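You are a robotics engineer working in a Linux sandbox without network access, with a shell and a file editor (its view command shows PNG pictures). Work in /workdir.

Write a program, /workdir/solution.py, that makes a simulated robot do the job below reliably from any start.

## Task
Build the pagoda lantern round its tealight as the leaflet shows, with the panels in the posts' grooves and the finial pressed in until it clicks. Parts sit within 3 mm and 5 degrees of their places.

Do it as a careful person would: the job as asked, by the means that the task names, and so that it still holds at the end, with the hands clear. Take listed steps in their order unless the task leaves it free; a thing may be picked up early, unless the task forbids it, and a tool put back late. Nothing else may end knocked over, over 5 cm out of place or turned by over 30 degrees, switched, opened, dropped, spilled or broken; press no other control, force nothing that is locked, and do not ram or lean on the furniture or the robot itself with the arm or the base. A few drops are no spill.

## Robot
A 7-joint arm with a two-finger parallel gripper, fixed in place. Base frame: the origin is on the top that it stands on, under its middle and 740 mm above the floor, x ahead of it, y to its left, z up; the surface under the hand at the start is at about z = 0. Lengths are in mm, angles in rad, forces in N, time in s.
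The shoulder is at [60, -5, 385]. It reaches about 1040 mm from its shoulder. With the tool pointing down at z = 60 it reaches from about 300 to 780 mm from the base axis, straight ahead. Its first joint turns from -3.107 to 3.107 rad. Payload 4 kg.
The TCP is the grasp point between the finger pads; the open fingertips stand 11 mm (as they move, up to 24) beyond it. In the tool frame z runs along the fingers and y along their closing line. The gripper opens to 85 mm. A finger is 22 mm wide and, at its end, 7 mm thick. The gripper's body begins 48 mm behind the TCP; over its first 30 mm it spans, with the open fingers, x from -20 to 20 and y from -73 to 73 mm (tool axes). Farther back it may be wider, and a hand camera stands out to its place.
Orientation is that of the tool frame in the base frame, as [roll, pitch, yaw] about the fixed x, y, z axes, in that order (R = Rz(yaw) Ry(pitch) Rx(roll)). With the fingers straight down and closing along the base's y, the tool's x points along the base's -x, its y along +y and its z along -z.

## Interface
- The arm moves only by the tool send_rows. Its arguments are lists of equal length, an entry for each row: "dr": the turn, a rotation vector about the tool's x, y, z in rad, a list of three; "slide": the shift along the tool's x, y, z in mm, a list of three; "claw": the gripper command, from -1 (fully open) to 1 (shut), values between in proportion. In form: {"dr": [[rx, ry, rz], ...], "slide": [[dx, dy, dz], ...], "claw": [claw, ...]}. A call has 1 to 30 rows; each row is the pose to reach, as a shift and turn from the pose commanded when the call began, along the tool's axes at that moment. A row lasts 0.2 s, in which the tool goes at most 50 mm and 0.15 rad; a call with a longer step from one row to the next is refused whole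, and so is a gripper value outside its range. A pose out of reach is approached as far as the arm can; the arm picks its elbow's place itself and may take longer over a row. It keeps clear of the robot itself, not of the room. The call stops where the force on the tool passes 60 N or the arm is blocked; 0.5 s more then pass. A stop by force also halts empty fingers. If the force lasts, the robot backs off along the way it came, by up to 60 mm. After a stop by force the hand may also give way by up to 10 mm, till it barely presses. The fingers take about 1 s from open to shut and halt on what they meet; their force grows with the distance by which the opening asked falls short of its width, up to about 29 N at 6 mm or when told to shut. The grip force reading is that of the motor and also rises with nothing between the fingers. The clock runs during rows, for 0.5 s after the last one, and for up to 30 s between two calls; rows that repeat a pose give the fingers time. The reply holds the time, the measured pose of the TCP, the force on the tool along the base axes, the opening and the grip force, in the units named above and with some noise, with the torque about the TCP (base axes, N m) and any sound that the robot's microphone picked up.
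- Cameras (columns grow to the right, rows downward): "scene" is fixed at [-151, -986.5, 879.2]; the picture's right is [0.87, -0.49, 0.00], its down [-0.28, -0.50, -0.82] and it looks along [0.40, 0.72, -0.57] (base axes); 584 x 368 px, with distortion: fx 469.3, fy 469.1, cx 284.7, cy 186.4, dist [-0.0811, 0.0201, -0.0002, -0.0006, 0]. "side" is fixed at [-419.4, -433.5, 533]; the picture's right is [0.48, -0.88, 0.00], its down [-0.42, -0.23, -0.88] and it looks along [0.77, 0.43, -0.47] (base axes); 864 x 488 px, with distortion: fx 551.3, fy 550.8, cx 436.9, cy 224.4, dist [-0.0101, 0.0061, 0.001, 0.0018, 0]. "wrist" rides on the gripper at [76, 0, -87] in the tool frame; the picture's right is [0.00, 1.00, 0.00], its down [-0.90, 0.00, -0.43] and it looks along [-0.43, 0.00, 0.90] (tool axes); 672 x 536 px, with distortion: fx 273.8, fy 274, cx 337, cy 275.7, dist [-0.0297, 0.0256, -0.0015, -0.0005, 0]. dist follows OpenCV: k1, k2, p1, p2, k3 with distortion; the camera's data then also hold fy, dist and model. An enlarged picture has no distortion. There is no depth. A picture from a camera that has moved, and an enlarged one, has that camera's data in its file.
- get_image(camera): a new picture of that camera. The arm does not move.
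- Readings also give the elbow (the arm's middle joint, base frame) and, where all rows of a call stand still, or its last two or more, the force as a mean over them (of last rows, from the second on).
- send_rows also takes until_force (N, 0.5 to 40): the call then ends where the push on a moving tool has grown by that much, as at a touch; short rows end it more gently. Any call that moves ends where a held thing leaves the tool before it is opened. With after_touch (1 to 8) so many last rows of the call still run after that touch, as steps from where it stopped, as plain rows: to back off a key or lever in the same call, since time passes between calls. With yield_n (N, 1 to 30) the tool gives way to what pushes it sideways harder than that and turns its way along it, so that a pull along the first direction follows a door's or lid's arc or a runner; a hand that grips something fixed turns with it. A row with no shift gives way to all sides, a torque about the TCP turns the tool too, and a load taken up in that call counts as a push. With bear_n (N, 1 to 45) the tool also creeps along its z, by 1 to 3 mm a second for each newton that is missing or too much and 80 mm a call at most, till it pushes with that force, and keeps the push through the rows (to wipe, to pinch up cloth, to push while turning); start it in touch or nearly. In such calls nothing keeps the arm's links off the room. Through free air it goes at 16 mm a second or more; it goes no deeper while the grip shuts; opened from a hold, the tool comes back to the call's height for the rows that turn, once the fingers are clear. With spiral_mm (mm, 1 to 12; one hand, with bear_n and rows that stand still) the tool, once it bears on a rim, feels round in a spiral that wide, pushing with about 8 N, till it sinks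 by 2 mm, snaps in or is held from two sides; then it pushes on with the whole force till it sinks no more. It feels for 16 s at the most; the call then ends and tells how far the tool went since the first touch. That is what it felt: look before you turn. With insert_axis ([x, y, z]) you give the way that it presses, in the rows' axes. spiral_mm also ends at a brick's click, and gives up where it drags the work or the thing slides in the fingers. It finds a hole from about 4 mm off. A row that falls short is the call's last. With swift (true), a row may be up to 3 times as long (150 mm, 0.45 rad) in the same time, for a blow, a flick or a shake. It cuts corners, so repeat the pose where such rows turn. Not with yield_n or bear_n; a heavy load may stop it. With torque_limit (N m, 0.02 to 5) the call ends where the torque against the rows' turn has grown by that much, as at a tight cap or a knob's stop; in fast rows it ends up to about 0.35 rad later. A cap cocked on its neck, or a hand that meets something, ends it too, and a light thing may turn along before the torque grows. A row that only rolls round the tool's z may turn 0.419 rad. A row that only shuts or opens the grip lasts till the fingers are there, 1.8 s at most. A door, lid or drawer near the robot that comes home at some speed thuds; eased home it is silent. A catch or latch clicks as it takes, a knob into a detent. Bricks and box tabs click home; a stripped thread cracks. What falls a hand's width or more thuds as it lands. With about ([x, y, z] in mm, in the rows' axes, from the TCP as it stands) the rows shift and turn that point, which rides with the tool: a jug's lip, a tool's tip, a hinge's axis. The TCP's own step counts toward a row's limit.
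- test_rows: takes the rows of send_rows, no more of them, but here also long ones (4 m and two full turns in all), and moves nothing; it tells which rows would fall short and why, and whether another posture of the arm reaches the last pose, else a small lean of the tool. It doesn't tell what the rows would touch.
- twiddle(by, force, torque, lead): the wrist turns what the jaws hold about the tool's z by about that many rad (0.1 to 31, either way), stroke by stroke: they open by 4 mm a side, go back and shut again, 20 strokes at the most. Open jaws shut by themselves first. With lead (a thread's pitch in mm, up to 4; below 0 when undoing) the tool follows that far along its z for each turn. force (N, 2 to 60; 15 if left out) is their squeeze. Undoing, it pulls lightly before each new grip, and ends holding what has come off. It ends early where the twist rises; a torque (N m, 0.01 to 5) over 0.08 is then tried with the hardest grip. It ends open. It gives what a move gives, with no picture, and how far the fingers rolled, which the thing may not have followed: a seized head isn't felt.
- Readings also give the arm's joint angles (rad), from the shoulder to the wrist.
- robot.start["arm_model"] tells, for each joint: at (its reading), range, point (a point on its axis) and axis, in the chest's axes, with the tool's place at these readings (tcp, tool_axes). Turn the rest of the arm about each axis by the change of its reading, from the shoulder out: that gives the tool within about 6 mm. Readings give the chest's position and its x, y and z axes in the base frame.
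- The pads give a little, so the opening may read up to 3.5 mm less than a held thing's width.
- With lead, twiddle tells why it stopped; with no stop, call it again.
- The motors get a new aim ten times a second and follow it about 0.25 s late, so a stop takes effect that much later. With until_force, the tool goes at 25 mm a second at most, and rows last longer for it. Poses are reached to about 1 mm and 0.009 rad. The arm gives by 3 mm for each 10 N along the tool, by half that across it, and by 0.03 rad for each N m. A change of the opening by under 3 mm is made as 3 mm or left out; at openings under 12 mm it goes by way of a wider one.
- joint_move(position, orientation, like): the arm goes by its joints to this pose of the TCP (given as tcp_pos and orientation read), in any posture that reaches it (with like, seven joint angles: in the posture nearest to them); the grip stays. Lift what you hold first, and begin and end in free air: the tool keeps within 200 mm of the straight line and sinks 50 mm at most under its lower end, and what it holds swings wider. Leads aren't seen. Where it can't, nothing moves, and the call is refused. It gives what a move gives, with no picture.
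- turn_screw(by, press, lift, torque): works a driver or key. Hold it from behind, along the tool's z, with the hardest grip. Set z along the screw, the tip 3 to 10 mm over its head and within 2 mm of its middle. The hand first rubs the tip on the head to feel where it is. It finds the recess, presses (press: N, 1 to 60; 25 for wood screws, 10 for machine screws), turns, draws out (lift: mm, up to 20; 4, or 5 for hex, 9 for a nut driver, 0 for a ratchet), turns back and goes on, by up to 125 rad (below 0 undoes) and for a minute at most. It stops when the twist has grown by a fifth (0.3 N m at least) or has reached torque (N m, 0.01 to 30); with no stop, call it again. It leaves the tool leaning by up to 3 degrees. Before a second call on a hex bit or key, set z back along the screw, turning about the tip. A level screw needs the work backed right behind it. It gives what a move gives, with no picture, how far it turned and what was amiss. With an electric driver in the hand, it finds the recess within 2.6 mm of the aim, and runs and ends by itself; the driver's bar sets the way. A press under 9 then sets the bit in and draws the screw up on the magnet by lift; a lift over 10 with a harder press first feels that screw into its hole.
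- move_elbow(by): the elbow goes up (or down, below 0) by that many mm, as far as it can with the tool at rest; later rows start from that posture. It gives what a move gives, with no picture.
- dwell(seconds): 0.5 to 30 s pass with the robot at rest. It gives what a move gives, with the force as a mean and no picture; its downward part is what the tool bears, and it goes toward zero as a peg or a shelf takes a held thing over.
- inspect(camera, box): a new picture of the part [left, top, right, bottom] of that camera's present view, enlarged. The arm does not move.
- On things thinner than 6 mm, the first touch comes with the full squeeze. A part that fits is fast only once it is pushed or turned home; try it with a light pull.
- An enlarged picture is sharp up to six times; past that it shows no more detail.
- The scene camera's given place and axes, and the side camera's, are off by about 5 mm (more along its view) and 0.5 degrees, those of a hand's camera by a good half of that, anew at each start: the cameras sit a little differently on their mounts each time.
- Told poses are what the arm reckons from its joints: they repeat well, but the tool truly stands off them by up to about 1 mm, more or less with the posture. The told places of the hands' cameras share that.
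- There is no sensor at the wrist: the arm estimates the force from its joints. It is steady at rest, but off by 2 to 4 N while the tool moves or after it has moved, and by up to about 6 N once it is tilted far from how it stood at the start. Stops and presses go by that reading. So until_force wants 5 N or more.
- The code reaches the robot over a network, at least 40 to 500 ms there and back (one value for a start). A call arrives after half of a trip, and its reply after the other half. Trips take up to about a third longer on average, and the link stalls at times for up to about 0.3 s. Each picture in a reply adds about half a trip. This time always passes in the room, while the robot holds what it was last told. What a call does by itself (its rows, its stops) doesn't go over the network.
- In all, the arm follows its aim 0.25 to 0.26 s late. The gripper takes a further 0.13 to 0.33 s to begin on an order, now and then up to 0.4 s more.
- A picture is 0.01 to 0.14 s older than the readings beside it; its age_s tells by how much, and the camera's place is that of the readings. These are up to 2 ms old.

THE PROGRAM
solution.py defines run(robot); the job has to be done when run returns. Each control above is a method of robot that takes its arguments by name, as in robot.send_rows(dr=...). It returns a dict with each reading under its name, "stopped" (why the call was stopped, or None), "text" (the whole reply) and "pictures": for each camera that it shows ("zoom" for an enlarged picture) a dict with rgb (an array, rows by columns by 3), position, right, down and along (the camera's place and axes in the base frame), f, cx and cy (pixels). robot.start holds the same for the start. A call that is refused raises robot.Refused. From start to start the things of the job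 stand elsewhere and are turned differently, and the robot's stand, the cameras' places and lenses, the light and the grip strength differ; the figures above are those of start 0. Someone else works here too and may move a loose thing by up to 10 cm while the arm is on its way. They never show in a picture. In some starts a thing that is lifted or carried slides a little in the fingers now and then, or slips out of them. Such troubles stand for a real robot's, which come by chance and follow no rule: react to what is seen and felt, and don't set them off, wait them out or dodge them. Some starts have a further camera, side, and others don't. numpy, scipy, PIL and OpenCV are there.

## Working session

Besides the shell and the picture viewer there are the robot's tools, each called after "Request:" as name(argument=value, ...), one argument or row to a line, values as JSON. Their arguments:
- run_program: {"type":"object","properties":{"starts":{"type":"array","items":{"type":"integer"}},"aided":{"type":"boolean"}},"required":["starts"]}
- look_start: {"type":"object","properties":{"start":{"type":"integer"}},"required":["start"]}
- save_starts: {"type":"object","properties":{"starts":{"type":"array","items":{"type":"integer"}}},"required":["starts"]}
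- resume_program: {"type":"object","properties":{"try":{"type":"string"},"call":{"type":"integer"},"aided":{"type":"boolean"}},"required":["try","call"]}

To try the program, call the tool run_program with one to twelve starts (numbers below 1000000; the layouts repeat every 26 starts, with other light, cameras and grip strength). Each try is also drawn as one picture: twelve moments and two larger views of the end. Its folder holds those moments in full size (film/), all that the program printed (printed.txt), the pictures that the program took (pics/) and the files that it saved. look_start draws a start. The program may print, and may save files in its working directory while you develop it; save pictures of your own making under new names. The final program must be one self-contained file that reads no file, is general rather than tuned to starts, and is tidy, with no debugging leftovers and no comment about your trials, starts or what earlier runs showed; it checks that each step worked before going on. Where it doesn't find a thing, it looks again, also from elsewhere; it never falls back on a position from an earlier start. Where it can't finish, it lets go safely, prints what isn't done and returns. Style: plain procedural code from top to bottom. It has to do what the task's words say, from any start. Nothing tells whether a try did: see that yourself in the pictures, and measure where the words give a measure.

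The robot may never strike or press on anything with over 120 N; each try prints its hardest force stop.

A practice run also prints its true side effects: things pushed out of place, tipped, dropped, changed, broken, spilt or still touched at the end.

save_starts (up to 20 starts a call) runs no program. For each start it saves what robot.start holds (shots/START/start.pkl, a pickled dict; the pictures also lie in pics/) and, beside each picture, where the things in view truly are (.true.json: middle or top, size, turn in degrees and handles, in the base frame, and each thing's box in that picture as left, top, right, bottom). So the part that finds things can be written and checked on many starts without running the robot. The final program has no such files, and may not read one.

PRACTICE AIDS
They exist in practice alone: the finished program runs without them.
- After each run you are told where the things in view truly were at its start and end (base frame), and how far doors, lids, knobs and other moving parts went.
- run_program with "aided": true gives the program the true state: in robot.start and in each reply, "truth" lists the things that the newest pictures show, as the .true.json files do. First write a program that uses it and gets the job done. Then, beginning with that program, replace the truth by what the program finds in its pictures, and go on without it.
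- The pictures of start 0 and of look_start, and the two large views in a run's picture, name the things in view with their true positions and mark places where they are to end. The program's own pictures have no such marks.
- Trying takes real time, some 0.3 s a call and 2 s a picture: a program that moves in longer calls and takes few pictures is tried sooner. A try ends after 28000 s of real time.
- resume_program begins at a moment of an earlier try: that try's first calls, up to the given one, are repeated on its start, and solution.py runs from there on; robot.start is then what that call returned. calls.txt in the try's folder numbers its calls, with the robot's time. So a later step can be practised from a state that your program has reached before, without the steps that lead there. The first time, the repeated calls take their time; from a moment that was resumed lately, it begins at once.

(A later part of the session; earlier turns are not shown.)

```bash
cd /workdir && cat dev/src/10_base.py dev/src/20_models.py
```

```text
"""Build the pagoda lantern: tealight, posts, panels, large roof, upper storey, small roof, finial.

Lengths are in mm and angles in degrees unless a name says otherwise. A pose is a 4 x 4 matrix in
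the base frame. A part's own frame has its origin in the middle of its foot and z upward.
"""
from collections import namedtuple
from itertools import product

import cv2
import numpy as np
from scipy import ndimage, optimize
from scipy.spatial.transform import Rotation

S = {}


# ---------------------------------------------------------------- poses

def pose(x=0.0, y=0.0, z=0.0, yaw=0.0, pitch=0.0, roll=0.0):
    T = np.eye(4)
    T[:3, :3] = Rotation.from_euler('xyz', [roll, pitch, yaw], degrees=True).as_matrix()
    T[:3, 3] = x, y, z
    return T


def twist(d):
    """The pose of a shift d[:3] and a rotation vector d[3:] in rad."""
    T = np.eye(4)
    T[:3, :3] = Rotation.from_rotvec(d[3:]).as_matrix()
    T[:3, 3] = d[:3]
    return T


def untwist(T):
    return np.r_[T[:3, 3], Rotation.from_matrix(T[:3, :3]).as_rotvec()]


def inv(T):
    return np.linalg.inv(T)


def apply(T, points):
    return np.asarray(points, float) @ T[:3, :3].T + T[:3, 3]


def shifted(T, d):
    T = T.copy()
    T[:3, 3] += d
    return T


def raised(T, dz):
    return shifted(T, (0, 0, dz))


def heading(v):
    return float(np.degrees(np.arctan2(v[1], v[0])))


def wrap(angle, period=360.0):
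    return (angle + period / 2) % period - period / 2


def norm(v):
    return np.linalg.norm(v, axis=-1)


def tilt(T):
    return float(np.degrees(np.arccos(np.clip(T[2, 2], -1, 1))))


def turn_between(a, b):
    """The rotation vector that takes one unit vector to another."""
    axis = np.cross(a, b)
    return axis / (norm(axis) + 1e-12) * np.arctan2(norm(axis), a @ b)


def hand_pose(point, yaw, lean):
    """Fingers down, the camera's side toward yaw; a positive lean lowers the camera's side."""
    return pose(*point, yaw, lean, 180)


# ---------------------------------------------------------------- the kit's shapes
# An edge is a row: point, direction, the normals of its two faces, its rounding, and its kind.
# PLAIN edges show as a change of shade, OUTLINE edges also change colour where they bound the
# part in the picture, RIM edges always change colour toward their second face, and SMOOTH
# edges show only where they bound the part.

PLAIN, OUTLINE, RIM, SMOOTH = range(4)
X, Y, Z = np.eye(3)

PLINTH_TOP, SOCKET_AT, SOCKET_FLOOR, RECESS_FLOOR = 24.0, 44.1, 8.0, 18.0
POST_LENGTH, PANEL_WIDTH, PANEL_HEIGHT = 116.0, 79.0, 98.0
RACK_FLOOR, RACK_TOP = 8.0, 26.0
FINIAL_BALL = 21.3


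def edge(points, face_a, face_b, kind, step=2.0, rounding=0.0):
    points = np.array(points, float)
    along = np.r_[0, np.cumsum(norm(np.diff(points, axis=0)))]
    count = max(1, int(round(along[-1] / step)))
    ends = np.array([np.interp(np.linspace(0, along[-1], count + 1), along, c) for c in points.T]).T
    way = np.diff(ends, axis=0)
    rest = np.r_[face_a, face_b, rounding, kind]
    return np.hstack([(ends[1:] + ends[:-1]) / 2, way / norm(way)[:, None], np.tile(rest, (count, 1))])


def repeated(rows, times):
    """The edges together with their copies turned round the part's axis."""
    rows = np.vstack(rows)
    copies = []
    for k in range(times):
        copy = rows.copy()
        copy[:, :12] = apply(pose(yaw=360.0 * k / times), rows[:, :12].reshape(-1, 3)).reshape(-1, 12)
        copies.append(copy)
    return np.vstack(copies)


def moved(rows, d):
    return rows + np.r_[d, np.zeros(11)]


def square(half, z, face_a, face_b, kind, step=2.0, rounding=0.0):
    end = half - 0.8
    return repeated([edge([(half, -end, z), (half, end, z)], face_a, face_b, kind, step, rounding)], 4)


def circle(radius, z, face_a, face_b, kind, count, rounding=0.0):
    return repeated([edge([(radius, -0.1, z), (radius, 0.1, z)], face_a, face_b, kind, 1, rounding)], count)


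def block(half_x, half_y, low, high, x=0.0, y=0.0):
    """A box as its middle and half sizes."""
    return np.array([x, y, (low + high) / 2, half_x, half_y, (high - low) / 2])


def plinth_model():
    socket = moved(square(8.5, PLINTH_TOP, Z, -X, RIM, 1.5), (SOCKET_AT, SOCKET_AT, 0))
    return dict(edges=np.vstack([square(68, PLINTH_TOP, Z, X, RIM, 3), repeated([socket], 4),
                                 circle(20.15, PLINTH_TOP, Z, -X, RIM, 40)]),
                solids=[block(68, 68, 0, PLINTH_TOP)], colour='pale', turns=4)


def tealight_model(top=17.0, radius=19.0):
    flame = [(22.5, 3.75), (24.5, 3.65), (26.5, 3.2), (28.5, 2.55), (30.5, 1.8), (32.3, 0.95)]
    side = edge([(radius, 0, 1.5), (radius, 0, top - 1)], *[pose(yaw=a)[:3, 0] for a in (-3.75, 3.75)], SMOOTH, 1.5)
    return dict(edges=np.vstack([circle(radius, top, Z, X, OUTLINE, 72), circle(radius, 0.8, -Z, X, OUTLINE, 72),
                                 circle(17, top, Z, Z, PLAIN, 36), repeated([side], 48)]),
                balls=np.array(flame), solids=[block(13.4, 13.4, 0, top - 1)],
                hull=[block(19, 8, 0, top), block(8, 19, 0, top), block(15, 15, 0, top), block(4, 4, top, 33)],
                colour='pale', turns=0)


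def post_model(rounding=0.9):
    rows = [edge([(8, 8, 2), (8, 8, POST_LENGTH - 2)], X, Y, OUTLINE, 2.5, rounding)]
    for z, face in ((POST_LENGTH, Z), (0, -Z)):
        for s in (1, -1):
            rows.append(edge([(8, 3 * s, z), (8, 7 * s, z)], face, X, OUTLINE, 0.7, rounding))
            rows.append(edge([(4.8, 2 * s, z), (7, 2 * s, z)], face, -s * Y, PLAIN, 0.8, rounding))
        rows.append(edge([(4.05, -1.5, z), (4.05, 1.5, z)], face, X, PLAIN, 0.75))
    corners = [block(2.6, 2.6, 0.4, POST_LENGTH - 0.4, 5 * a, 5 * b) for a in (1, -1) for b in (1, -1)]
    return dict(edges=repeated(rows, 4), solids=corners + [block(4, 4, 0, POST_LENGTH)],
                hull=[block(8, 8, 0, POST_LENGTH)], colour='navy', turns=4)


def panel_model():
    w, h, t = PANEL_WIDTH / 2, PANEL_HEIGHT, 1.5
    rows = []
    for z, face in ((h, Z), (0, -Z)):
        rows.append(edge([(1 - w, t, z), (w - 1, t, z)], face, Y, OUTLINE, 2))
        rows.append(edge([(w, -1.0, z), (w, 1.0, z)], face, X, OUTLINE, 0.12))
    for s in (1, -1):
        rows.append(edge([(w, s * t, 1), (w, s * t, h - 1)], X, s * Y, OUTLINE, 2.5))
    return dict(edges=repeated(rows, 2), solids=[block(w, t, 0, h)], colour='pale', turns=2)


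def roof_model(half, eave, sweep, neck, top, collar, hole, flare, lip, bevel=0.6, power=3.0):
    """half, eave, sweep: the eaves' half width, height and rise at the corners; neck, top, collar:
    the collar's foot, top and half width; hole, flare: its opening's half width and chamfer."""
    u = np.linspace(-0.98, 0.98, 25)
    line = np.c_[np.full(25, half), half * u, eave + sweep * np.abs(u) ** power]
    rows = [edge(line, Z, X, RIM, half / 25),
            edge([(collar, collar, neck + 1), (collar, collar, top - 1)], X, Y, PLAIN, 2)]
    edges = np.vstack([repeated(rows, 4), square(collar, top, Z, X, PLAIN, collar / 8, bevel),
                       square(collar, neck, X, X, PLAIN, collar / 6),
                       square(hole, top - flare, Z, -X, RIM, max(hole / 8, 0.8))])
    steps = [block(collar + f * (half - collar), collar + f * (half - collar), eave - 2, eave + g * (neck - eave))
             for f, g in ((0.15, 0.7), (0.35, 0.4), (0.6, 0.15))]
    opening = hole + flare
    walls = [block((collar - opening) / 2, collar - 0.3, neck, top - 0.3, s * (collar + opening) / 2 - 0.3 * s)
             for s in (1, -1)]
    walls += [w[[1, 0, 2, 4, 3, 5]] for w in walls]
    return dict(edges=edges, solids=steps + walls + [block(half - 0.5, half - 0.5, eave - 2.5, eave - 0.5)],
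                hull=steps + [block(half, half, eave - 3, eave + sweep), block(collar, collar, 0, top),
                              block(lip, lip, 0, eave)], colour='pale', turns=4)


def storey_model(bevel=1.2):
    slope = (X + Z) / np.sqrt(2)
    rows = [edge([(21, 21, 2.5), (21, 21, 47.5)], X, Y, OUTLINE)]
    rings = [square(21 - bevel, 50, Z, slope, OUTLINE), square(21, 50 - bevel, slope, X, OUTLINE),
             square(21 - bevel, 0, -Z, slope * (1, 1, -1), OUTLINE), square(21, bevel, slope * (1, 1, -1), X, OUTLINE)]
    return dict(edges=np.vstack([repeated(rows, 4)] + rings),
                solids=[block(21, 21, bevel, 50 - bevel), block(21 - bevel, 21 - bevel, 0, 50)],
                colour='pale', turns=4)


def finial_model():
    """The finial is turned on a lathe: its outline is that of a chain of balls (height, radius)."""
    balls = [(4.2, 4), (5.6, 4), (7, 4), (FINIAL_BALL, 10.8), (36.4, 6.8), (41.3, 3.5), (43, 2.8), (44.8, 2), (47, 1.05)]
    return dict(edges=np.vstack([circle(8, 10.1, -Z, X, OUTLINE, 36), circle(2.7, 0, -Z, X, OUTLINE, 16)]),
                balls=np.array(balls, float), solids=[block(5.6, 5.6, 10.3, 14)],
                hull=[block(4, 4, 0, 10), block(9, 9, 10, 31), block(5, 5, 31, 47)], colour='gold', turns=0)


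def holder_model():
    """The wooden block with a hole that is screwed to the table."""
    return dict(edges=np.vstack([square(24, 20, Z, X, PLAIN), circle(4.8, 20, Z, -X, PLAIN, 24)]),
                solids=[block(24, 24, 0, 20)], colour='pit', turns=4)


MODELS = {'plinth': plinth_model(), 'tealight': tealight_model(), 'post': post_model(), 'panel': panel_model(),
          'large roof': roof_model(78, 11, 8.5, 39, 54, 27, 21.5, 0.6, 58.5, 0.0),
          'upper storey': storey_model(),
          'small roof': roof_model(52, 10, 6, 31, 45, 12, 4.25, 1.7, 27.5, 0.3),
          'finial': finial_model(), 'holder': holder_model()}
# The robot's stand: its plate and the head of its mast as boxes, its round parts as x, y, radius and height.
PLATE, MAST_HEAD = block(108, 177, 68, 101, 12, 43), block(55, 55, 790, 900, -35, 180)
COLUMNS = np.array([(-53, 180, 30, 900), (-53, 180, 44, 116), (0, 0, 108, 68), (60, 0, 50, 440)])
STAND = np.array([PLATE] + [block(radius, radius, 0, min(top, 300), x, y) for x, y, radius, top in COLUMNS])
KIT = {'plinth': 1, 'large roof': 1, 'small roof': 1, 'panel': 4, 'post': 4, 'upper storey': 1, 'tealight': 1, 'finial': 1}
LENGTH = {'post': POST_LENGTH, 'panel': PANEL_HEIGHT, 'upper storey': 50}  # of the parts whose ends are alike


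def variants(name):
    """The turns that leave a part looking the same."""
    turns = MODELS[name]['turns'] or 16
    return [pose(yaw=360.0 * k / turns) for k in range(turns)]


def end_for_end(name, T):
    return T @ pose(z=LENGTH[name], roll=180)
```

```bash
cd /workdir && cat dev/src/60_find.py
```

```text
# ---------------------------------------------------------------- looking

FINEST = 6.0  # pixels to a millimetre
LOOK_ALIKES = {'post': [pose(yaw=30), pose(yaw=60)], 'tealight': [pose(z=17, roll=180)],
               'upper storey': [pose(z=25) @ turn @ pose(z=-25) for turn in (pose(roll=90), pose(pitch=90))]}


def snap(points=None):
    """A picture from the hand, enlarged to these points if any are given."""
    if points is not None:
        height, width = S['lens']['rgb'].shape[:2]
        view = dict(S['lens'], hand=S['hand'])
        uv = np.clip(project(view, points), 0, (width, height))
        least = max(0.2, view['f'] / norm(points.mean(axis=0) - eye(view)[:3, 3]) / FINEST)
        half = np.array([width, height]) * np.clip(((np.ptp(uv, axis=0) + 16) / (width, height)).max(), least, 1) / 2
        centre = np.clip((uv.min(axis=0) + uv.max(axis=0)) / 2, half, (width, height) - half)
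        if half[0] < 0.45 * width:
            box = np.rint(np.r_[centre - half, centre + half]).astype(int).tolist()
            return picture(S['robot'].inspect(camera='wrist', box=box)['pictures']['zoom'], True)
    return picture(S['robot'].get_image(camera='wrist')['pictures']['wrist'], True)


def outline(name, T, margin=0.0):
    return apply(T, corners(hull(name) + (0, 0, 0, margin, margin, 0))).reshape(-1, 3)


def aimed(point, distance, yaw, lean):
    """The pose of the hand at which its camera looks at the point from that distance."""
    T = hand_pose((0, 0, 0), yaw, lean)
    camera = T @ S['mount']
    return shifted(T, point - camera[:3, 3] - distance * camera[:3, 2])


def clear_ones(hands, least):
    hands = np.array(hands)
    hands = hands[slack(hands) > 0]
    return hands[clearance(hands, *load_balls()) > least] if len(hands) else hands


def first_clear(hands, least=15.0):
    """Go to the first of these poses that is in reach and clear. False if there is none."""
    return any(travel(T) for T in clear_ones(hands, least)[:4])


def look_down_on(point, distance, spin=0.0):
    """Bring the hand's camera over a point, or as nearly over it as the room allows."""
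    bearing = heading(point - SHOULDER)
    views = [(abs(lean + 25) + 0.15 * more + 0.1 * abs(turn), aimed(point, distance + more, bearing + spin + turn, lean))
             for lean in (-25, -15, -35, -5, -45, 5, 15, -55, 25) for more in (0, 60, 120, 190) for turn in (0, 50, -50, 100, -100, 150, -150)]
    return first_clear([T for _, T in sorted(views, key=lambda view: view[0])], 18)


def slimmed(pic):
    """The picture without what was worked out from it."""
    return dict({key: pic[key] for key in ('f', 'centre', 'told', 'hand', 'gap')}, rgb=np.uint8(pic['rgb']))


def wide_picture():
    """A picture of all that the hand's camera sees, which also goes into the map."""
    pic = snap()
    S['wide'] = S['wide'][-15:] + [slimmed(pic)]
    map_walls([pic])
    carve([pic])
    return pic


def survey():
    """Wide pictures of the table from high above it, first facing the stand and then facing outward."""
    pics, here = [], polar(S['hand'])
    side, inward = np.copysign(1, here[0]), np.copysign(150, here[5])
    stations = [(50, 340, inward), (-50, 340, inward), (-75, 470, 0), (0, 470, 0), (75, 470, 0),
                (50, 600, 0), (20, 600, 0), (-20, 600, 0), (-50, 600, 0)]
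    for bearing, radius, spin in stations:
        tilts = apply(pose(yaw=spin), -22 * Y)[:2]
        for _ in range(2):
            hands = from_polar(np.array([(side * bearing * share, radius - pull, 380, *tilts, spin) for share in (1, 0.8, 0.6, 0.4)
                                         for pull in (0, -40, -80, 50, 100, 150) if 300 < radius - pull < 620]))
            hands = clear_ones(hands, 25)[:1]
            if not len(hands) or (pics and norm(hands[0, :3, 3] - S['hand'][:3, 3]) < 60) or not travel(hands[0]):
                break
            pics.append(wide_picture())
            log('survey', polar(S['hand']).round())
    return pics


def upright(T):
    """The level frame under that pose, turned like it."""
    axis = T[:3, 1] if abs(T[2, 1]) < 0.7 else np.cross(Z, T[:3, 0])
    return pose(*T[:3, 3], heading(axis) - 90)


def middle(thing):
    points = outline(thing['name'], thing['pose'])
    return (points.min(axis=0) + points.max(axis=0)) / 2


def in_rack(thing):
    standing = tilt(thing['pose']) < 8 and abs(thing['pose'][2, 3] - RACK_FLOOR) < 4
    return thing['name'] in ('post', 'panel') and standing and not thing.get('built')


def rack_round(thing):
    return upright(thing['pose']), np.array([block(*((27, 27) if thing['name'] == 'post' else (56, 42)), -RACK_FLOOR, RACK_TOP - RACK_FLOOR)])


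def in_the_way(thing, skip=()):
    """The other things, as they may hide this one."""
    if S['held'] is not None:
        S['held']['pose'] = S['hand'] @ S['grip']
    others = [(other['pose'], MODELS[other['name']]['solids']) for other in S['things']
              if not any(other is left for left in (thing, *skip)) and norm(other['pose'][:2, 3] - thing['pose'][:2, 3]) < 260]
    return others + ([rack_round(thing)] if in_rack(thing) and thing is not S['held'] else [])


def measure(thing, pic, shift, turn, turns=(0,), skip=()):
    """Fit a thing that rests on something level. Gives its pose and the share of its edges found."""
    name, frame = thing['name'], upright(thing['pose'])
    frame[:2, 3] = middle(thing)[:2]
    rock = 0.6 if in_rack(thing) or tilt(thing['pose']) > 3 else 0.15
    spread = (shift, shift, 0.5, rock, rock, turn if MODELS[name]['turns'] or tilt(thing['pose']) > 20 else 0.01)
    fits = [fit([pic], name, frame @ pose(yaw=a) @ inv(frame) @ thing['pose'], frame @ pose(yaw=a), spread, in_the_way(thing, skip))
            for a in turns]
    return max(fits, key=lambda found: found[1])[:2]


def well_seen(thing):
    """Whether the hand's camera, where it is, has a steep and free view of the thing."""
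    view, points = dict(S['lens'], hand=S['hand'], gap=S['gap']), outline(thing['name'], thing['pose'], 10)
    ray = eye(view)[:3, 3] - middle(thing)
    return norm(ray) < 480 and ray[2] > 0.85 * norm(ray) and in_sight(view, points).all()


def examine(name, T):
    """Check a guess in an enlarged picture. Gives the thing, or None if it is something else."""
    thing = dict(name=name, pose=T)
    if not well_seen(thing):
        if not look_down_on(middle(thing), 330):
            return None
        wide_picture()
    pic = snap(outline(name, T, 14))
    turns = {'post': (0, 30, 60), 'holder': (0, 22, 45, 67), 'finial': (0, 180)}.get(name, (0,))
    more = {'finial': range(0, 360, 30), 'panel': (0, 20, -20), 'tealight': (0,)}.get(name, (0, 22, 45, 67))
    for shift, turns in ((4, turns), (7, more)):
        thing['pose'] = measure(dict(thing, pose=T), pic, shift, 9, turns)[0]
        thing['pose'], share = measure(thing, pic, 1.2, 2.5)
        if share > 0.6 or name == 'holder':
            break
    log('examine', name, desc(T)[[0, 1, 5]], '->', desc(thing['pose']), share)
    return thing if share > (0.55 if name == 'holder' else 0.6) else None


def find(name, count, pics, near=None, radius=0.0):
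    """Look for that many more parts of a kind, going by these wide pictures. Gives how many are still missing."""
    for _, T in guesses(pics, name, count + 4, near, radius):
        thing = examine(name, T) if count else None
        if thing and all(norm(middle(thing) - middle(other)) > (90 if other.get('built') else 14) for other in S['things']):
            S['things'].append(thing)
            S['racks'] += [rack_round(thing)] * in_rack(thing)
            count -= 1
    return count


def look_from(point, distance, spin, lean, earlier):
    """Aim the hand's camera at a point with about that spin and lean, but not as from the earlier poses."""
    bearing = heading(point - SHOULDER)
    options = [(abs(more) + 0.3 * abs(turn) + 0.3 * farther, aimed(point, distance + farther, bearing + spin + turn, lean + more))
               for farther in (0, 40, 90, 150) for more in (0, 12, -12, 24, 36) for turn in (0, 30, -30, 60, -60)]
    return first_clear([T for _, T in sorted(options, key=lambda option: option[0])
                        if all(norm(untwist(inv(T) @ other)[3:]) > 0.35 for other in earlier)], 18)


def calibrate(plinth):
    """Find where the hand's camera truly sits, from pictures of the plinth taken from several sides."""
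    top, views = raised(plinth['pose'], PLINTH_TOP), []
    for spin, lean in ((0, -25), (110, -25), (110, 10), (0, 15), (-110, 10), (-110, -25)):
        if look_from(top[:3, 3], 190, spin, lean, [view[0] for view in views]):
            pic = snap(outline('plinth', plinth['pose'], 10))
            T = fit([pic], 'plinth', plinth['pose'], top, (5, 5, 4, 0.5, 0.5, 1.5), in_the_way(plinth))[0]
            T, share, information = fit([pic], 'plinth', T, T @ pose(z=PLINTH_TOP), (20, 20, 20, 5, 5, 5), in_the_way(plinth), False)
            log('calibration view', desc(T), share)
            if share < 0.4:
                return False
            noise = 0.2 * inv(information) + np.diag(np.r_[[0.2] * 3, np.radians([0.04] * 3)] ** 2)
            views.append((pic['hand'], inv(eye(pic)) @ T @ pose(z=PLINTH_TOP), np.linalg.cholesky(inv(noise)).T))
    if len(views) < 3:
        return False
    top = upright(top)
    top[2, 3] = PLINTH_TOP
    spread = np.r_[[3.0] * 3, np.radians([0.4] * 3), 50, 50, 0.6, np.radians([0.15, 0.15, 20])]

    def misfit(x):
        mount, there = S['told mount'] @ twist(x[:6]), top @ twist(x[6:])
        return np.concatenate([root @ untwist(inv(hand @ mount @ seen) @ there) for hand, seen, root in views] + [x / spread])

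    x = optimize.least_squares(misfit, np.zeros(12), x_scale=spread, loss='soft_l1', f_scale=2).x
    S['mount'], plinth['pose'] = S['told mount'] @ twist(x[:6]), top @ twist(x[6:]) @ pose(z=-PLINTH_TOP)
    log('mount', x[:3], np.degrees(x[3:6]), 'plinth', desc(plinth['pose']), 'misfit', np.abs(misfit(x)).max())
    return True


def loose(name):
    return [thing for thing in S['things'] if thing['name'] == name and not thing.get('built') and thing is not S['held']]


def built(name):
    return [thing for thing in S['things'] if thing['name'] == name and thing.get('built')]


def forget(things):
    S['things'] = [thing for thing in S['things'] if not any(thing is other for other in things)]


def find_fallen(name, pics, point):
    """Look for one part in any pose round a point, in pictures from several sides. False if there is none."""
    centre, best, best_share = pose(*outline(name, np.eye(4)).mean(axis=0)), None, 0.6
    for T in fallen_guesses(pics, name, point, 260, 4.0):
        thing = dict(name=name, pose=T)
        others = in_the_way(thing)
        for there in [T] + [T @ other for other in LOOK_ALIKES.get(name, ())]:
            for spread in ((2.5, 2.5, 2.5, 5, 5, 8), (1, 1, 1, 2, 2, 3)):
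                there, share, _ = fit(pics, name, there, there @ centre, spread, others)
            log('fallen', name, desc(there), share)
            if share > best_share and outline(name, there)[:, 2].min() > -5:
                best, best_share = there, share
    if best is not None:
        best = end_for_end(name, best) if name in LENGTH and tilt(best) > 90 else best
        S['things'].append(dict(name=name, pose=best @ pose(yaw=0 if MODELS[name]['turns'] else heading(best[2, :2]))))
        log('FOUND', name, desc(best), tilt(best), best_share, middle(S['things'][-1]), 'true', true_of(S['things'][-1]))
    return best is not None


def find_round(name, count, point):
    """Look for that many parts round a point, standing or fallen. Gives how many are still missing."""
    pics, known = [], len(S['things'])
    for spin, lean in ((0, 5), (115, 5), (0, -35), (-115, 5)):
        if look_from(point, 290, spin, lean, [pic['hand'] for pic in pics]):
            pics.append(wide_picture())
    if len(pics) < 2:
        return count
    keep_scene(name, pics, point)  # dev
    count = find(name, count, pics, point, 200)
    for thing in S['things'][known:]:
        share = fit(pics, name, thing['pose'], thing['pose'], (1, 1, 1, 0.5, 0.5, 1), in_the_way(thing), False)[1]
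        log('confirm', name, desc(thing['pose']), share)
        if share < (0.45 if in_rack(thing) else 0.62):
            forget([thing])
            count += 1
    while count and find_fallen(name, pics, point):
        count -= 1
    carve(pics)
    return count


def find_again(name, near):
    """Forget where the loose parts of a kind were and look for them anew, first round that point."""
    forget(loose(name))
    missing = KIT[name] - len(built(name))
    set_gap(85)
    if near is not None:
        missing = find_round(name, missing, near)
    if missing:
        pics = survey()
        missing = find(name, missing, pics)
        for T in fallen_guesses(pics, name, SHOULDER, 850, 7.0)[:3] if missing else ():
            missing = missing and find_round(name, missing, middle(dict(name=name, pose=T)))
    return bool(loose(name))
```

```bash
cd /workdir && cat dev/src/70_handle.py
```

```text
# ---------------------------------------------------------------- taking parts
# A pinch: the point on the part between the pads, how far toward the part's foot the fingertips
# may go from there, the part's width, the openings asked before and for the grip, the turn of the
# closing line from the part's y, and how far short of its seat the part is let go. The tealight
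# is a thin cup that the full squeeze would dent.

Pinch = namedtuple('Pinch', 'point room width opening grip turn short', defaults=(0, 0, 0))
PINCH = {'tealight': Pinch(13 * Z, 5.5, 38, 48, 34.5), 'post': Pinch(103 * Z, 30, 16, 26),
         'panel': Pinch(86 * Z, 30, 3, 13), 'large roof': Pinch(49 * Z, 7.5, 54, 64),
         'upper storey': Pinch(38 * Z, 20, 42, 52), 'small roof': Pinch(40 * Z, 7, 24, 34),
         'finial': Pinch(FINIAL_BALL * Z, 10, 21.6, 44, short=3)}
SKEW_PINCH = {'upper storey': Pinch(38 * Z, 20, 58, 68), 'finial': PINCH['finial']}
FALLEN_PINCH = {'post': [Pinch(z * Z, 30, 16, 26) for z in (110, 86, 70)],
                'panel': [Pinch(z * Z, 30, PANEL_WIDTH, 85, turn=90, short=129 - z) for z in (84, 66)]}
LEANS = (0, 8, -8, 16, -16, 22, -22, 28, -28, 34, -34, 40, -40, 46, -46, 52, -52, 58, -58)
PAD_POINTS = np.array([(0, inward) for inward in np.arange(11, 4, -0.5)] + [(s * across, 4.5) for across in range(1, 9) for s in (1, -1)])
Way = namedtuple('Way', 'cost thing pose pinch pick goal')


def backed(hands, distance):
    return hands @ pose(z=-distance)


def overreach(hand, down, room):
    """By how much the fingertips pass the room in that direction, for each of the pad points."""
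    x, _, z = down @ hand[:3, :3]
    return np.maximum(11 * abs(x) - PAD_POINTS[:, 0] * x + PAD_POINTS[:, 1] * z - room, 0)


def grasps(name, T, pinch, skews=(0,)):
    """The poses of the hand at which it could pinch a part at T, the part's poses in the hand, and
    how unhandy each is. A part that is pinched at a skew is taken to turn square to the pads."""
    point = apply(T, pinch.point)
    height = point[2] - RACK_TOP * (outline(name, T)[:, 2].min() > RACK_TOP - 6)
    axes = np.array([(T @ variant @ pose(yaw=pinch.turn))[:3, 1] for variant in variants(name)])
    axes = axes[np.abs(axes[:, 2]) < min(np.abs(axes[:, 2]).min() + 0.2, 0.72)]
    hands, grips, costs = [], [], []
    for skew, axis, lean in product(skews, axes, LEANS):
        roll = -np.degrees(np.arcsin(axis[2]))
        hand = pose(*point, heading(axis) + 90 + skew, 0, 180 + roll) @ pose(pitch=-lean)
        table = overreach(hand, -Z, height - min(1.5, height - 2) - abs(axis[2]) * (pinch.width / 2 + 10))
        foot = overreach(hand, -T[:3, 2], pinch.room)
        best = np.argmin(10 * table + foot)
        across, inward = PAD_POINTS[best]
        hands.append(raised(hand, max(table[best], foot[best] * (tilt(T) < 30))) @ pose(-across, 0, inward - fingertip(pinch.width)))
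        grips.append(inv(hands[-1]) @ pose(*point, skew) @ pose(*-point) @ T)
        costs.append(0.3 * abs(lean) + 0.5 * abs(skew) + 0.5 * abs(roll))
    return np.array(hands).reshape(-1, 4, 4), np.array(grips).reshape(-1, 4, 4), np.array(costs)


def trouble(hands, thing, pinch, rise):
    """How awkward it is to work on the thing at each of these poses and to leave; infinite where it can't be done."""
    cost = np.full(len(hands), np.inf)
    stages = [hands, backed(hands, 25), backed(hands, 50), pose(z=rise) @ hands]
    reach = np.min([slack(stage) for stage in stages], axis=0)
    good, balls = (reach > 0) & (hands[:, 2, 2] < 0), hand_balls(pinch.opening)
    if good.any():
        tips = np.vstack([balls[:FINGER_BALLS], hand_balls(pinch.width)[:FINGER_BALLS]])
        fingers = np.min([clearance(stage[good], tips, (thing,)) for stage in stages], axis=0)
        body = np.min([clearance(stage[good], balls[FINGER_BALLS:], (thing,)) for stage in stages], axis=0)
        spin = np.degrees(np.abs(posture(hands[good])[0][:, 6]))
        cost[good] = np.where((fingers > 0.3) & (body > 2), 0.4 * np.maximum(30 - reach[good], 0) + 0.02 * spin
                              + np.maximum(16 - body, 0) + np.maximum(6 - fingers, 0), np.inf)
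    return cost


def place_trouble(goals, grips, thing, pinch, rise):
    """The same for putting the thing down, by grip and goal. A view along a long part shows it poorly."""
    hands = (pose(z=pinch.short) @ np.array(goals)[None] @ inv(grips)[:, None])
    cost, level = np.full(hands.shape[:2], np.inf), np.abs(hands[..., 2, 1]) < 0.2
    hands = hands[level]
    if len(hands):
        slant = np.degrees(np.arccos(np.clip(-hands[:, 2, 2], -1, 1)))
        end_on = (thing['name'] in ('post', 'panel')) & (hands[:, 2, 0] > 0.5)
        cost[level] = trouble(hands, thing, pinch, rise) + 0.3 * slant + 0.3 * np.maximum(slant - 60, 0) + 12 * end_on
    return cost


def holds_on(thing, skewed=False):
    """The ways to take a thing where it is: its pose, a pinch, and the hand's poses, grips and costs."""
    name, poses = thing['name'], [thing['pose']]
    pinches = [(PINCH[name], (0,))]
    if name in LENGTH and tilt(thing['pose']) > 45:
        poses.append(end_for_end(name, thing['pose']))
    if tilt(thing['pose']) > 15:
        pinches += [(pinch, (0,)) for pinch in FALLEN_PINCH.get(name, ())]
    if skewed and name in SKEW_PINCH:
        pinches.append((SKEW_PINCH[name], (11, -11, 22, -22, 33, -33, 45, -45)))
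    holds = []
    for T, (pinch, skews) in product(poses, pinches):
        picks, grips, cost = grasps(name, T, pinch, skews)
        if len(picks):
            cost += trouble(picks, thing, pinch, 30 if in_rack(thing) else 8) + 8 * (pinch is not PINCH[name])
            for failed in thing.get('failed', ()):
                cost += 25 * (norm((picks[:, :3, :3] - failed[:3, :3]).reshape(-1, 9)) < 0.45)
            good = cost < np.inf
            holds += [(T, pinch, picks[good], grips[good], cost[good])] * bool(good.any())
    return holds


def accessible(hand, balls, thing):
    """Whether a route leads to that pose from high over the table."""
    high = from_polar(np.array([(np.clip(polar(hand)[0], -50, 50), 420, 400, 0, 0, 0)]))[0]
    return route(high, hand, balls, (thing,)) is not None


def plan(thing, holds, goals, rise):
    """The best way to bring a thing to one of the goals, or None. An awkward one is checked for a route."""
    ways = []
    for T, pinch, picks, grips, cost in holds:
        cost = cost[:, None] + place_trouble(goals, grips, thing, pinch, rise)
        for pick, goal in zip(*np.unravel_index(np.argsort(cost, axis=None)[:8], cost.shape)):
            over = raised(goals[goal], rise) @ inv(grips[pick])
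            balls = np.vstack([hand_balls(pinch.width), part_balls(thing['name'], grips[pick])])
            if cost[pick, goal] < 30 or (cost[pick, goal] < np.inf and accessible(over, balls, thing)):
                ways.append(Way(cost[pick, goal], thing, T, pinch, picks[pick], goal))
                log('plan', thing['name'], 'cost', cost[pick, goal], 'pick', polar(picks[pick]).round(), 'place', polar(over).round())
                break
    return min(ways, key=lambda way: way.cost, default=None)


def squared(name, pinch, grip):
    """The pose in the hand that a part has taken as the pads shut on it, unless it has jammed askew."""
    point = apply(grip, pinch.point)
    axis = max(((grip @ variant @ pose(yaw=pinch.turn))[:3, 1] for variant in variants(name)), key=lambda a: a[1])
    jammed = name == 'upper storey' and S['gap'] > PINCH[name].width + 2
    return pose(point[0], 0, point[2]) @ twist(np.r_[0, 0, 0, turn_between(axis, Y) * (not jammed)]) @ pose(*-point) @ grip


def pinching(name, pinch):
    return max(PINCH[name].width - 4, 1.2) < S['gap'] < pinch.width + 2 and S['reply']['grasp_force'] > 2.5


def holding():
    """Whether the part is still between the fingers. One that is not is let out of the reckoning."""
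    thing = S['held']
    if thing is not None and not pinching(thing['name'], S['pinch']):
        log('LOST', thing['name'], desc(S['hand']), 'true', true_of(thing))
        thing['pose'], S['held'] = S['hand'] @ S['grip'], None
    return S['held'] is not None


def lift():
    """Draw the held part up till it is clear of what it stood in, or as far as the stand allows."""
    thing, start = S['held'], S['aim']
    up = (start @ S['grip'])[:3, 2] if 3 < tilt(start @ S['grip']) < 40 else Z
    rises = np.r_[4:25:4, 30:120:8]
    hands, balls = np.array([shifted(start, rise * up) for rise in rises]), load_balls()[0]
    under = (stand_distance(apply(start, balls[:, :3]) + rises[:, None, None] * up) - balls[:, 3]).min(axis=1) < 5
    free = (clearance(hands, part_balls(thing['name'], S['grip']), (thing,)) > 7) & (rises >= 16)
    follow(hands[:min(free.argmax() + 1 if free.any() else 7, max(under.argmax(), 1) if under.any() else len(hands))])


def take(way):
    """Pinch a thing and lift it. Gives 'held', 'gone' if it is not where it was, or 'failed'."""
    _, thing, T, pinch, pick, _ = way
    name, offset, thing['pose'] = thing['name'], inv(T) @ pick, T
    top = outline(name, T)[:, 2].max()
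    lowest = apply(pick, [(x, 0, fingertip(pinch.opening)) for x in (-11, 11)])[:, 2].min()
    back = min((top + 10 - lowest) / -pick[2, 2], 50)
    thing.setdefault('failed', []).append(pick)
    set_gap(pinch.opening)
    if not travel(backed(pick, back)):
        log('NO ROUTE to pick', polar(S['hand']).round())
        return 'failed'
    T, share = measure(thing, snap(outline(name, T, 8)), 2, 3)
    log('take', name, desc(T), 'moved', untwist(inv(thing['pose']) @ T)[:3], share, 'true', true_of(thing))
    if share < 0.45:
        return 'gone'
    thing['pose'] = T
    pick = T @ offset
    go(backed(pick, back))
    stopped = follow(np.concatenate([line(S['aim'], backed(pick, 5), 5), line(backed(pick, 5), pick, 1.7)]), until_force=8)
    if not stopped or norm(S['hand'][:3, 3] - pick[:3, 3]) < 2:
        set_gap(pinch.grip)
        log('gap', S['gap'], S['reply']['grasp_force'], untwist(inv(pick) @ S['hand'])[:3])
        if pinching(name, pinch):
            S.update(held=thing, pinch=pinch, grip=squared(name, pinch, inv(S['hand']) @ T))
            thing['failed'] = []
            lift()
            return 'held' if holding() else 'gone'
    log('TAKE FAILED', stopped, untwist(inv(pick) @ S['hand'])[:3])
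    set_gap(pinch.opening)
    go(backed(pick, back), 10)
    return 'failed'


# ---------------------------------------------------------------- putting parts in place

DITHER = [(0, 0), (0, 0), (0, 0), (1, 0), (-1, 0), (0, 0.8), (0, -0.8), (2, 0), (-2, 0), (3, 0), (-3, 0), (0, 1.6), (0, -1.6)]


def see_held(pic, felt=False):
    """Measure how the held part sits in the fingers, in which it may have slid down, unless the height
    of its foot was felt. Gives whether it was seen where it was thought to be."""
    thing = S['held']
    name, expected = thing['name'], S['hand'] @ S['grip']
    frame = pose(*apply(expected, S['pinch'].point * (not felt)), heading(S['hand'][:3, 1]) - 90)
    squeezed = S['hand'] @ np.diag([1, min(S['gap'] / PINCH[name].width, 1), 1, 1]) @ S['grip']
    tries = [(0, (2, 0.3, 0.5, 0.3, 2, 0.4))] if felt else [(slide, (0.5, 0.3, 2, 0.3, 0.8, 0.4)) for slide in (0, -5, -10, -15)]
    tries.append((0, (3, 0.5, 0.6 if felt else 6, 0.5, 7, 1)))
    fits = [fit([pic], name, raised(squeezed, slide), raised(frame, slide), spread, in_the_way(thing)) for slide, spread in tries]
    best = np.argmax([found[1] for found in fits] - np.r_[0, [0.02] * (len(fits) - 2), 0.1])
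    T, share = fits[best][0] @ inv(squeezed) @ expected, fits[best][1]
    d = untwist(inv(frame) @ T @ inv(expected) @ frame)
    log('held', name, d[:3], np.degrees(d[3:]), share, np.array([found[1] for found in fits]))
    if share > 0.45:
        S['grip'], thing['pose'] = inv(S['hand']) @ T, T
    return share > 0.45 and abs(d[2]) < 2


def move_lantern(base, T):
    """Take it that this part of the lantern stands at T, and the rest of the lantern with it."""
    change = T @ inv(base['pose'])
    for thing in S['things']:
        if thing.get('built'):
            thing['pose'] = change @ thing['pose']


def see_base(pic, base):
    """Measure the part of the lantern that takes the next one. False if it is not where it was."""
    T, share = measure(base, pic, 1.5, 1.0)
    log('base', base['name'], desc(T), untwist(inv(base['pose']) @ T)[:3], share)
    if share > 0.45:
        move_lantern(base, T)
    return share > 0.45


def find_lantern():
    """Look for the lantern from above, as it may have been moved."""
    top = (built('large roof') or built('plinth'))[0]
    standing = [thing for thing in S['things'] if thing.get('built')]
    for spin in (0, 80, -80):
        if look_down_on(middle(top), 330, spin):
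            pic = snap()
            everything, S['things'] = S['things'], [thing for thing in S['things'] if not thing.get('built')]
            poses = [T for _, T in guesses([pic], top['name'], 3, middle(top), 160, top['pose'][2, 3])]
            S['things'] = everything
            for T in [top['pose']] + poses:
                T = min((T @ variant for variant in variants(top['name'])), key=lambda V: norm(untwist(inv(top['pose']) @ V)[3:]))
                T, share = measure(dict(name=top['name'], pose=T), snap(outline(top['name'], T, 14)), 4, 6, (0,), standing)
                log('lantern', desc(T), share)
                if share > 0.55:
                    move_lantern(top, T)
                    return True
    return False


def see_posts(pic):
    for post in built('post'):
        T, share, _ = fit([pic], 'post', post['pose'], post['pose'] @ pose(z=16), (0.3, 0.3, 0.15, 0.5, 0.5, 1.5), in_the_way(post))
        log('  post top', apply(inv(built('plinth')[0]['pose']) @ T, POST_LENGTH * Z), share)
        if share > 0.6:
            post['pose'] = T


def entry_pose(name, seat):
    """Where a part must be as it enters. The posts' heads lead the panels and the large roof."""
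    if name not in ('panel', 'large roof'):
        return seat
    heads = np.array([apply(inv(seat) @ post['pose'], POST_LENGTH * Z)[:2] for post in built('post')])
    if name == 'panel':
        heads = heads[np.abs(heads[:, 1]) < 20]
    due = np.sign(heads) * SOCKET_AT * (1, name != 'panel')
    yaw = (due[:, 0] * heads[:, 1] - due[:, 1] * heads[:, 0]).sum() / (due ** 2).sum()
    return seat @ pose(*heads.mean(axis=0), 0, np.degrees(yaw))


def lower(entry, seat, depth):
    """Line the held part up over its place and lower it till it touches. Gives the height of its
    foot over the seat."""
    out = inv(S['grip'])
    above = max((S['aim'] @ S['grip'])[2, 3] - entry[2, 3] - depth, 12)
    go(raised(entry, depth + above) @ out, 15)
    follow([raised(entry, depth + height) @ out for height in np.r_[above - 4:10:-4, 9, 7, 5.5, 4.5]], until_force=7)
    e = untwist(inv(entry) @ S['hand'] @ S['grip'])  # dev
    log('  lined up', e[:2], np.degrees(e[3:]))
    heights = np.r_[np.arange(depth + 3.5, depth - 3, -0.8), np.arange(depth - 3, 3, -4.8), np.arange(min(3, depth - 3), -4, -1)]
    way = untwist(inv(entry) @ seat)
    hands = np.array([raised(entry @ twist(way * np.clip(1 - h / depth, 0, 1)), h) @ out for h in heights if h > S['pinch'].short - 7])
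    for force in (6, 12):
        stopped = follow(hands[min((hands[:, 2, 3] > S['aim'][2, 3]).sum(), len(hands) - 1):], until_force=force)
        e = untwist(inv(seat) @ S['hand'] @ S['grip'])
        log('  lowered', e[:3], np.degrees(e[3:]), bool(stopped), S['reply']['wrist_force'])
        if not (stopped and 2 < e[2] < depth - 3 and holding()):
            break
    return e[2]


def let_go():
    """Open the fingers and draw them back till they are clear of the part."""
    thing, opening = S['held'], S['pinch'].opening
    thing['pose'], S['held'] = S['hand'] @ S['grip'], None
    points = apply(S['grip'], box_edges(hull(thing['name']), 5))
    between = points[np.abs(points[:, 0]) < 16, 2]
    set_gap(opening)
    go(backed(S['aim'], max(36, fingertip(0) + 4 - between.min(initial=0))), 6)


def seated(thing, seat):
    """Look whether the part that was let go sits in its place: True, False, or None if it is not seen there."""
    name = thing['name']
    for again in (False, True):
        if again and not look_down_on(apply(seat, PINCH[name].point), 220):
            break
        pic, frame = snap(outline(name, seat, 8)), seat @ pose(*PINCH[name].point / 2)
        T, share, _ = fit([pic], name, seat, frame, (0.8, 0.8, 1, 0.8, 0.8, 1), in_the_way(thing))
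        if share < 0.7:
            other = fit([pic], name, seat, frame, (3, 3, 5, 6, 6, 4), in_the_way(thing))
            T, share = other[:2] if other[1] > share + 0.15 else (T, share)
        off = inv(seat) @ T
        log('placed', name, desc(off), share, 'true', true_of(dict(thing, pose=T)))
        if share > 0.5:
            thing['pose'] = T
            return bool(norm(off[:2, 3]) < 2.8 and off[2, 3] < (7 if name == 'finial' else 2.8)
                        and tilt(off) < {'post': 4.5, 'finial': 12}.get(name, 2.5))
    return None


def put(base, local, depth, view):
    """Put the held part on its base at that pose in the base's frame; it goes in by depth. Where its
    height in the fingers is in doubt, its foot is first set on the rim to feel that.
    Gives 'placed', 'gone' if the part is lost, or 'failed'."""
    thing = S['held']
    name, doubt, felt = thing['name'], False, False
    for dither in DITHER:
        over = raised(base['pose'] @ local, depth + view[2]) @ inv(S['grip'])
        away, outward = np.cross(over[:3, 1], Z), base['pose'][:3, :2] @ local[:2, 3] / SOCKET_AT
        aside = view[0] * away + view[1] * outward
        there = any(travel(shifted(over, share * aside)) for share in (1, 0.5, 0) if holding())
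        if not holding():
            return 'gone'
        if not there:
            log('NO ROUTE to place', polar(S['hand']).round())
            return 'failed'
        thing['pose'] = S['hand'] @ S['grip']
        pic = snap(np.vstack([outline(name, thing['pose'], 3), outline(base['name'], base['pose'], 3)]))
        doubt |= not see_held(pic, felt)
        base_hidden = S['pinch'].width == PANEL_WIDTH
        if not base_hidden and not see_base(pic, base):
            before = base['pose']
            if not find_lantern():
                return 'failed' if holding() else 'gone'
            if norm(before[:3, 3] - base['pose'][:3, 3]) > 3 or not travel(over):
                continue
        if name in ('panel', 'large roof'):
            see_posts(pic)
        feeling = doubt and not felt
        seat, on_rim = base['pose'] @ local, 5 * feeling * over[:3, 1]
        entry = shifted(entry_pose(name, seat), dither[0] * away + dither[1] * over[:3, 1])
        S['clicked'] = False
        height = lower(shifted(entry, on_rim), shifted(seat, on_rim), depth)
        if not holding():
            break
        if not feeling and height < (depth - 2.5 if felt else max(depth - 10, 2.5 + S['pinch'].short)):
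            let_go()
            break
        log('MISSED', name, height, 'feeling' * feeling)
        doubt, felt = True, feeling or height > depth - 2.5
        if felt:
            S['grip'] = inv(S['hand']) @ raised(S['hand'] @ S['grip'], depth - height)
        go(raised(S['aim'], 10 if felt else 10 + depth - height), 3)
    else:
        return 'failed'
    return {True: 'placed', False: 'failed', None: 'gone'}[seated(thing, seat)]


def press_home(finial):
    """Press the finial's tip down with a shut fingertip till it clicks."""
    set_gap(0)
    for _ in range(3):
        if S['clicked']:
            break
        tip = apply(finial['pose'], 48 * Z)
        bearing = heading(tip - SHOULDER)
        hands = [hand_pose(tip, bearing + spin, lean) @ pose(0, 3.5, -fingertip(0))
                 for lean in (0, 8, -8, 16, -16) for spin in (0, 45, -45, 90, -90, 135, -135)]
        if not first_clear([raised(T, 22) for T in hands], 8):
            return False
        over = inv(finial['pose']) @ raised(S['aim'], -22)
        T, share, _ = fit([snap(outline('finial', finial['pose'], 12))], 'finial', finial['pose'], finial['pose'],
                          (0.8, 0.8, 1, 1.5, 1.5, 0.01), in_the_way(finial))
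        log('finial', desc(T), share)
        touch = shifted(finial['pose'] @ over, (apply(T, 48 * Z) - tip) * (share > 0.5))
        go(raised(touch, 6), 5)
        go(raised(touch, -8), 1, until_force=6)
        log('touch', S['hand'][:3, 3] - touch[:3, 3], S['reply']['wrist_force'])
        start = S['aim']
        for depth in np.arange(3, 18, 2.0):
            if S['reply']['wrist_force'][2] > (25 if S['clicked'] else 48) or go(raised(start, -depth), 1):
                break
            log('press', depth, S['hand'][:3, 3] - touch[:3, 3], S['reply']['wrist_force'], S['clicked'])
        go(raised(touch, 22), 4)
    return S['clicked']
```

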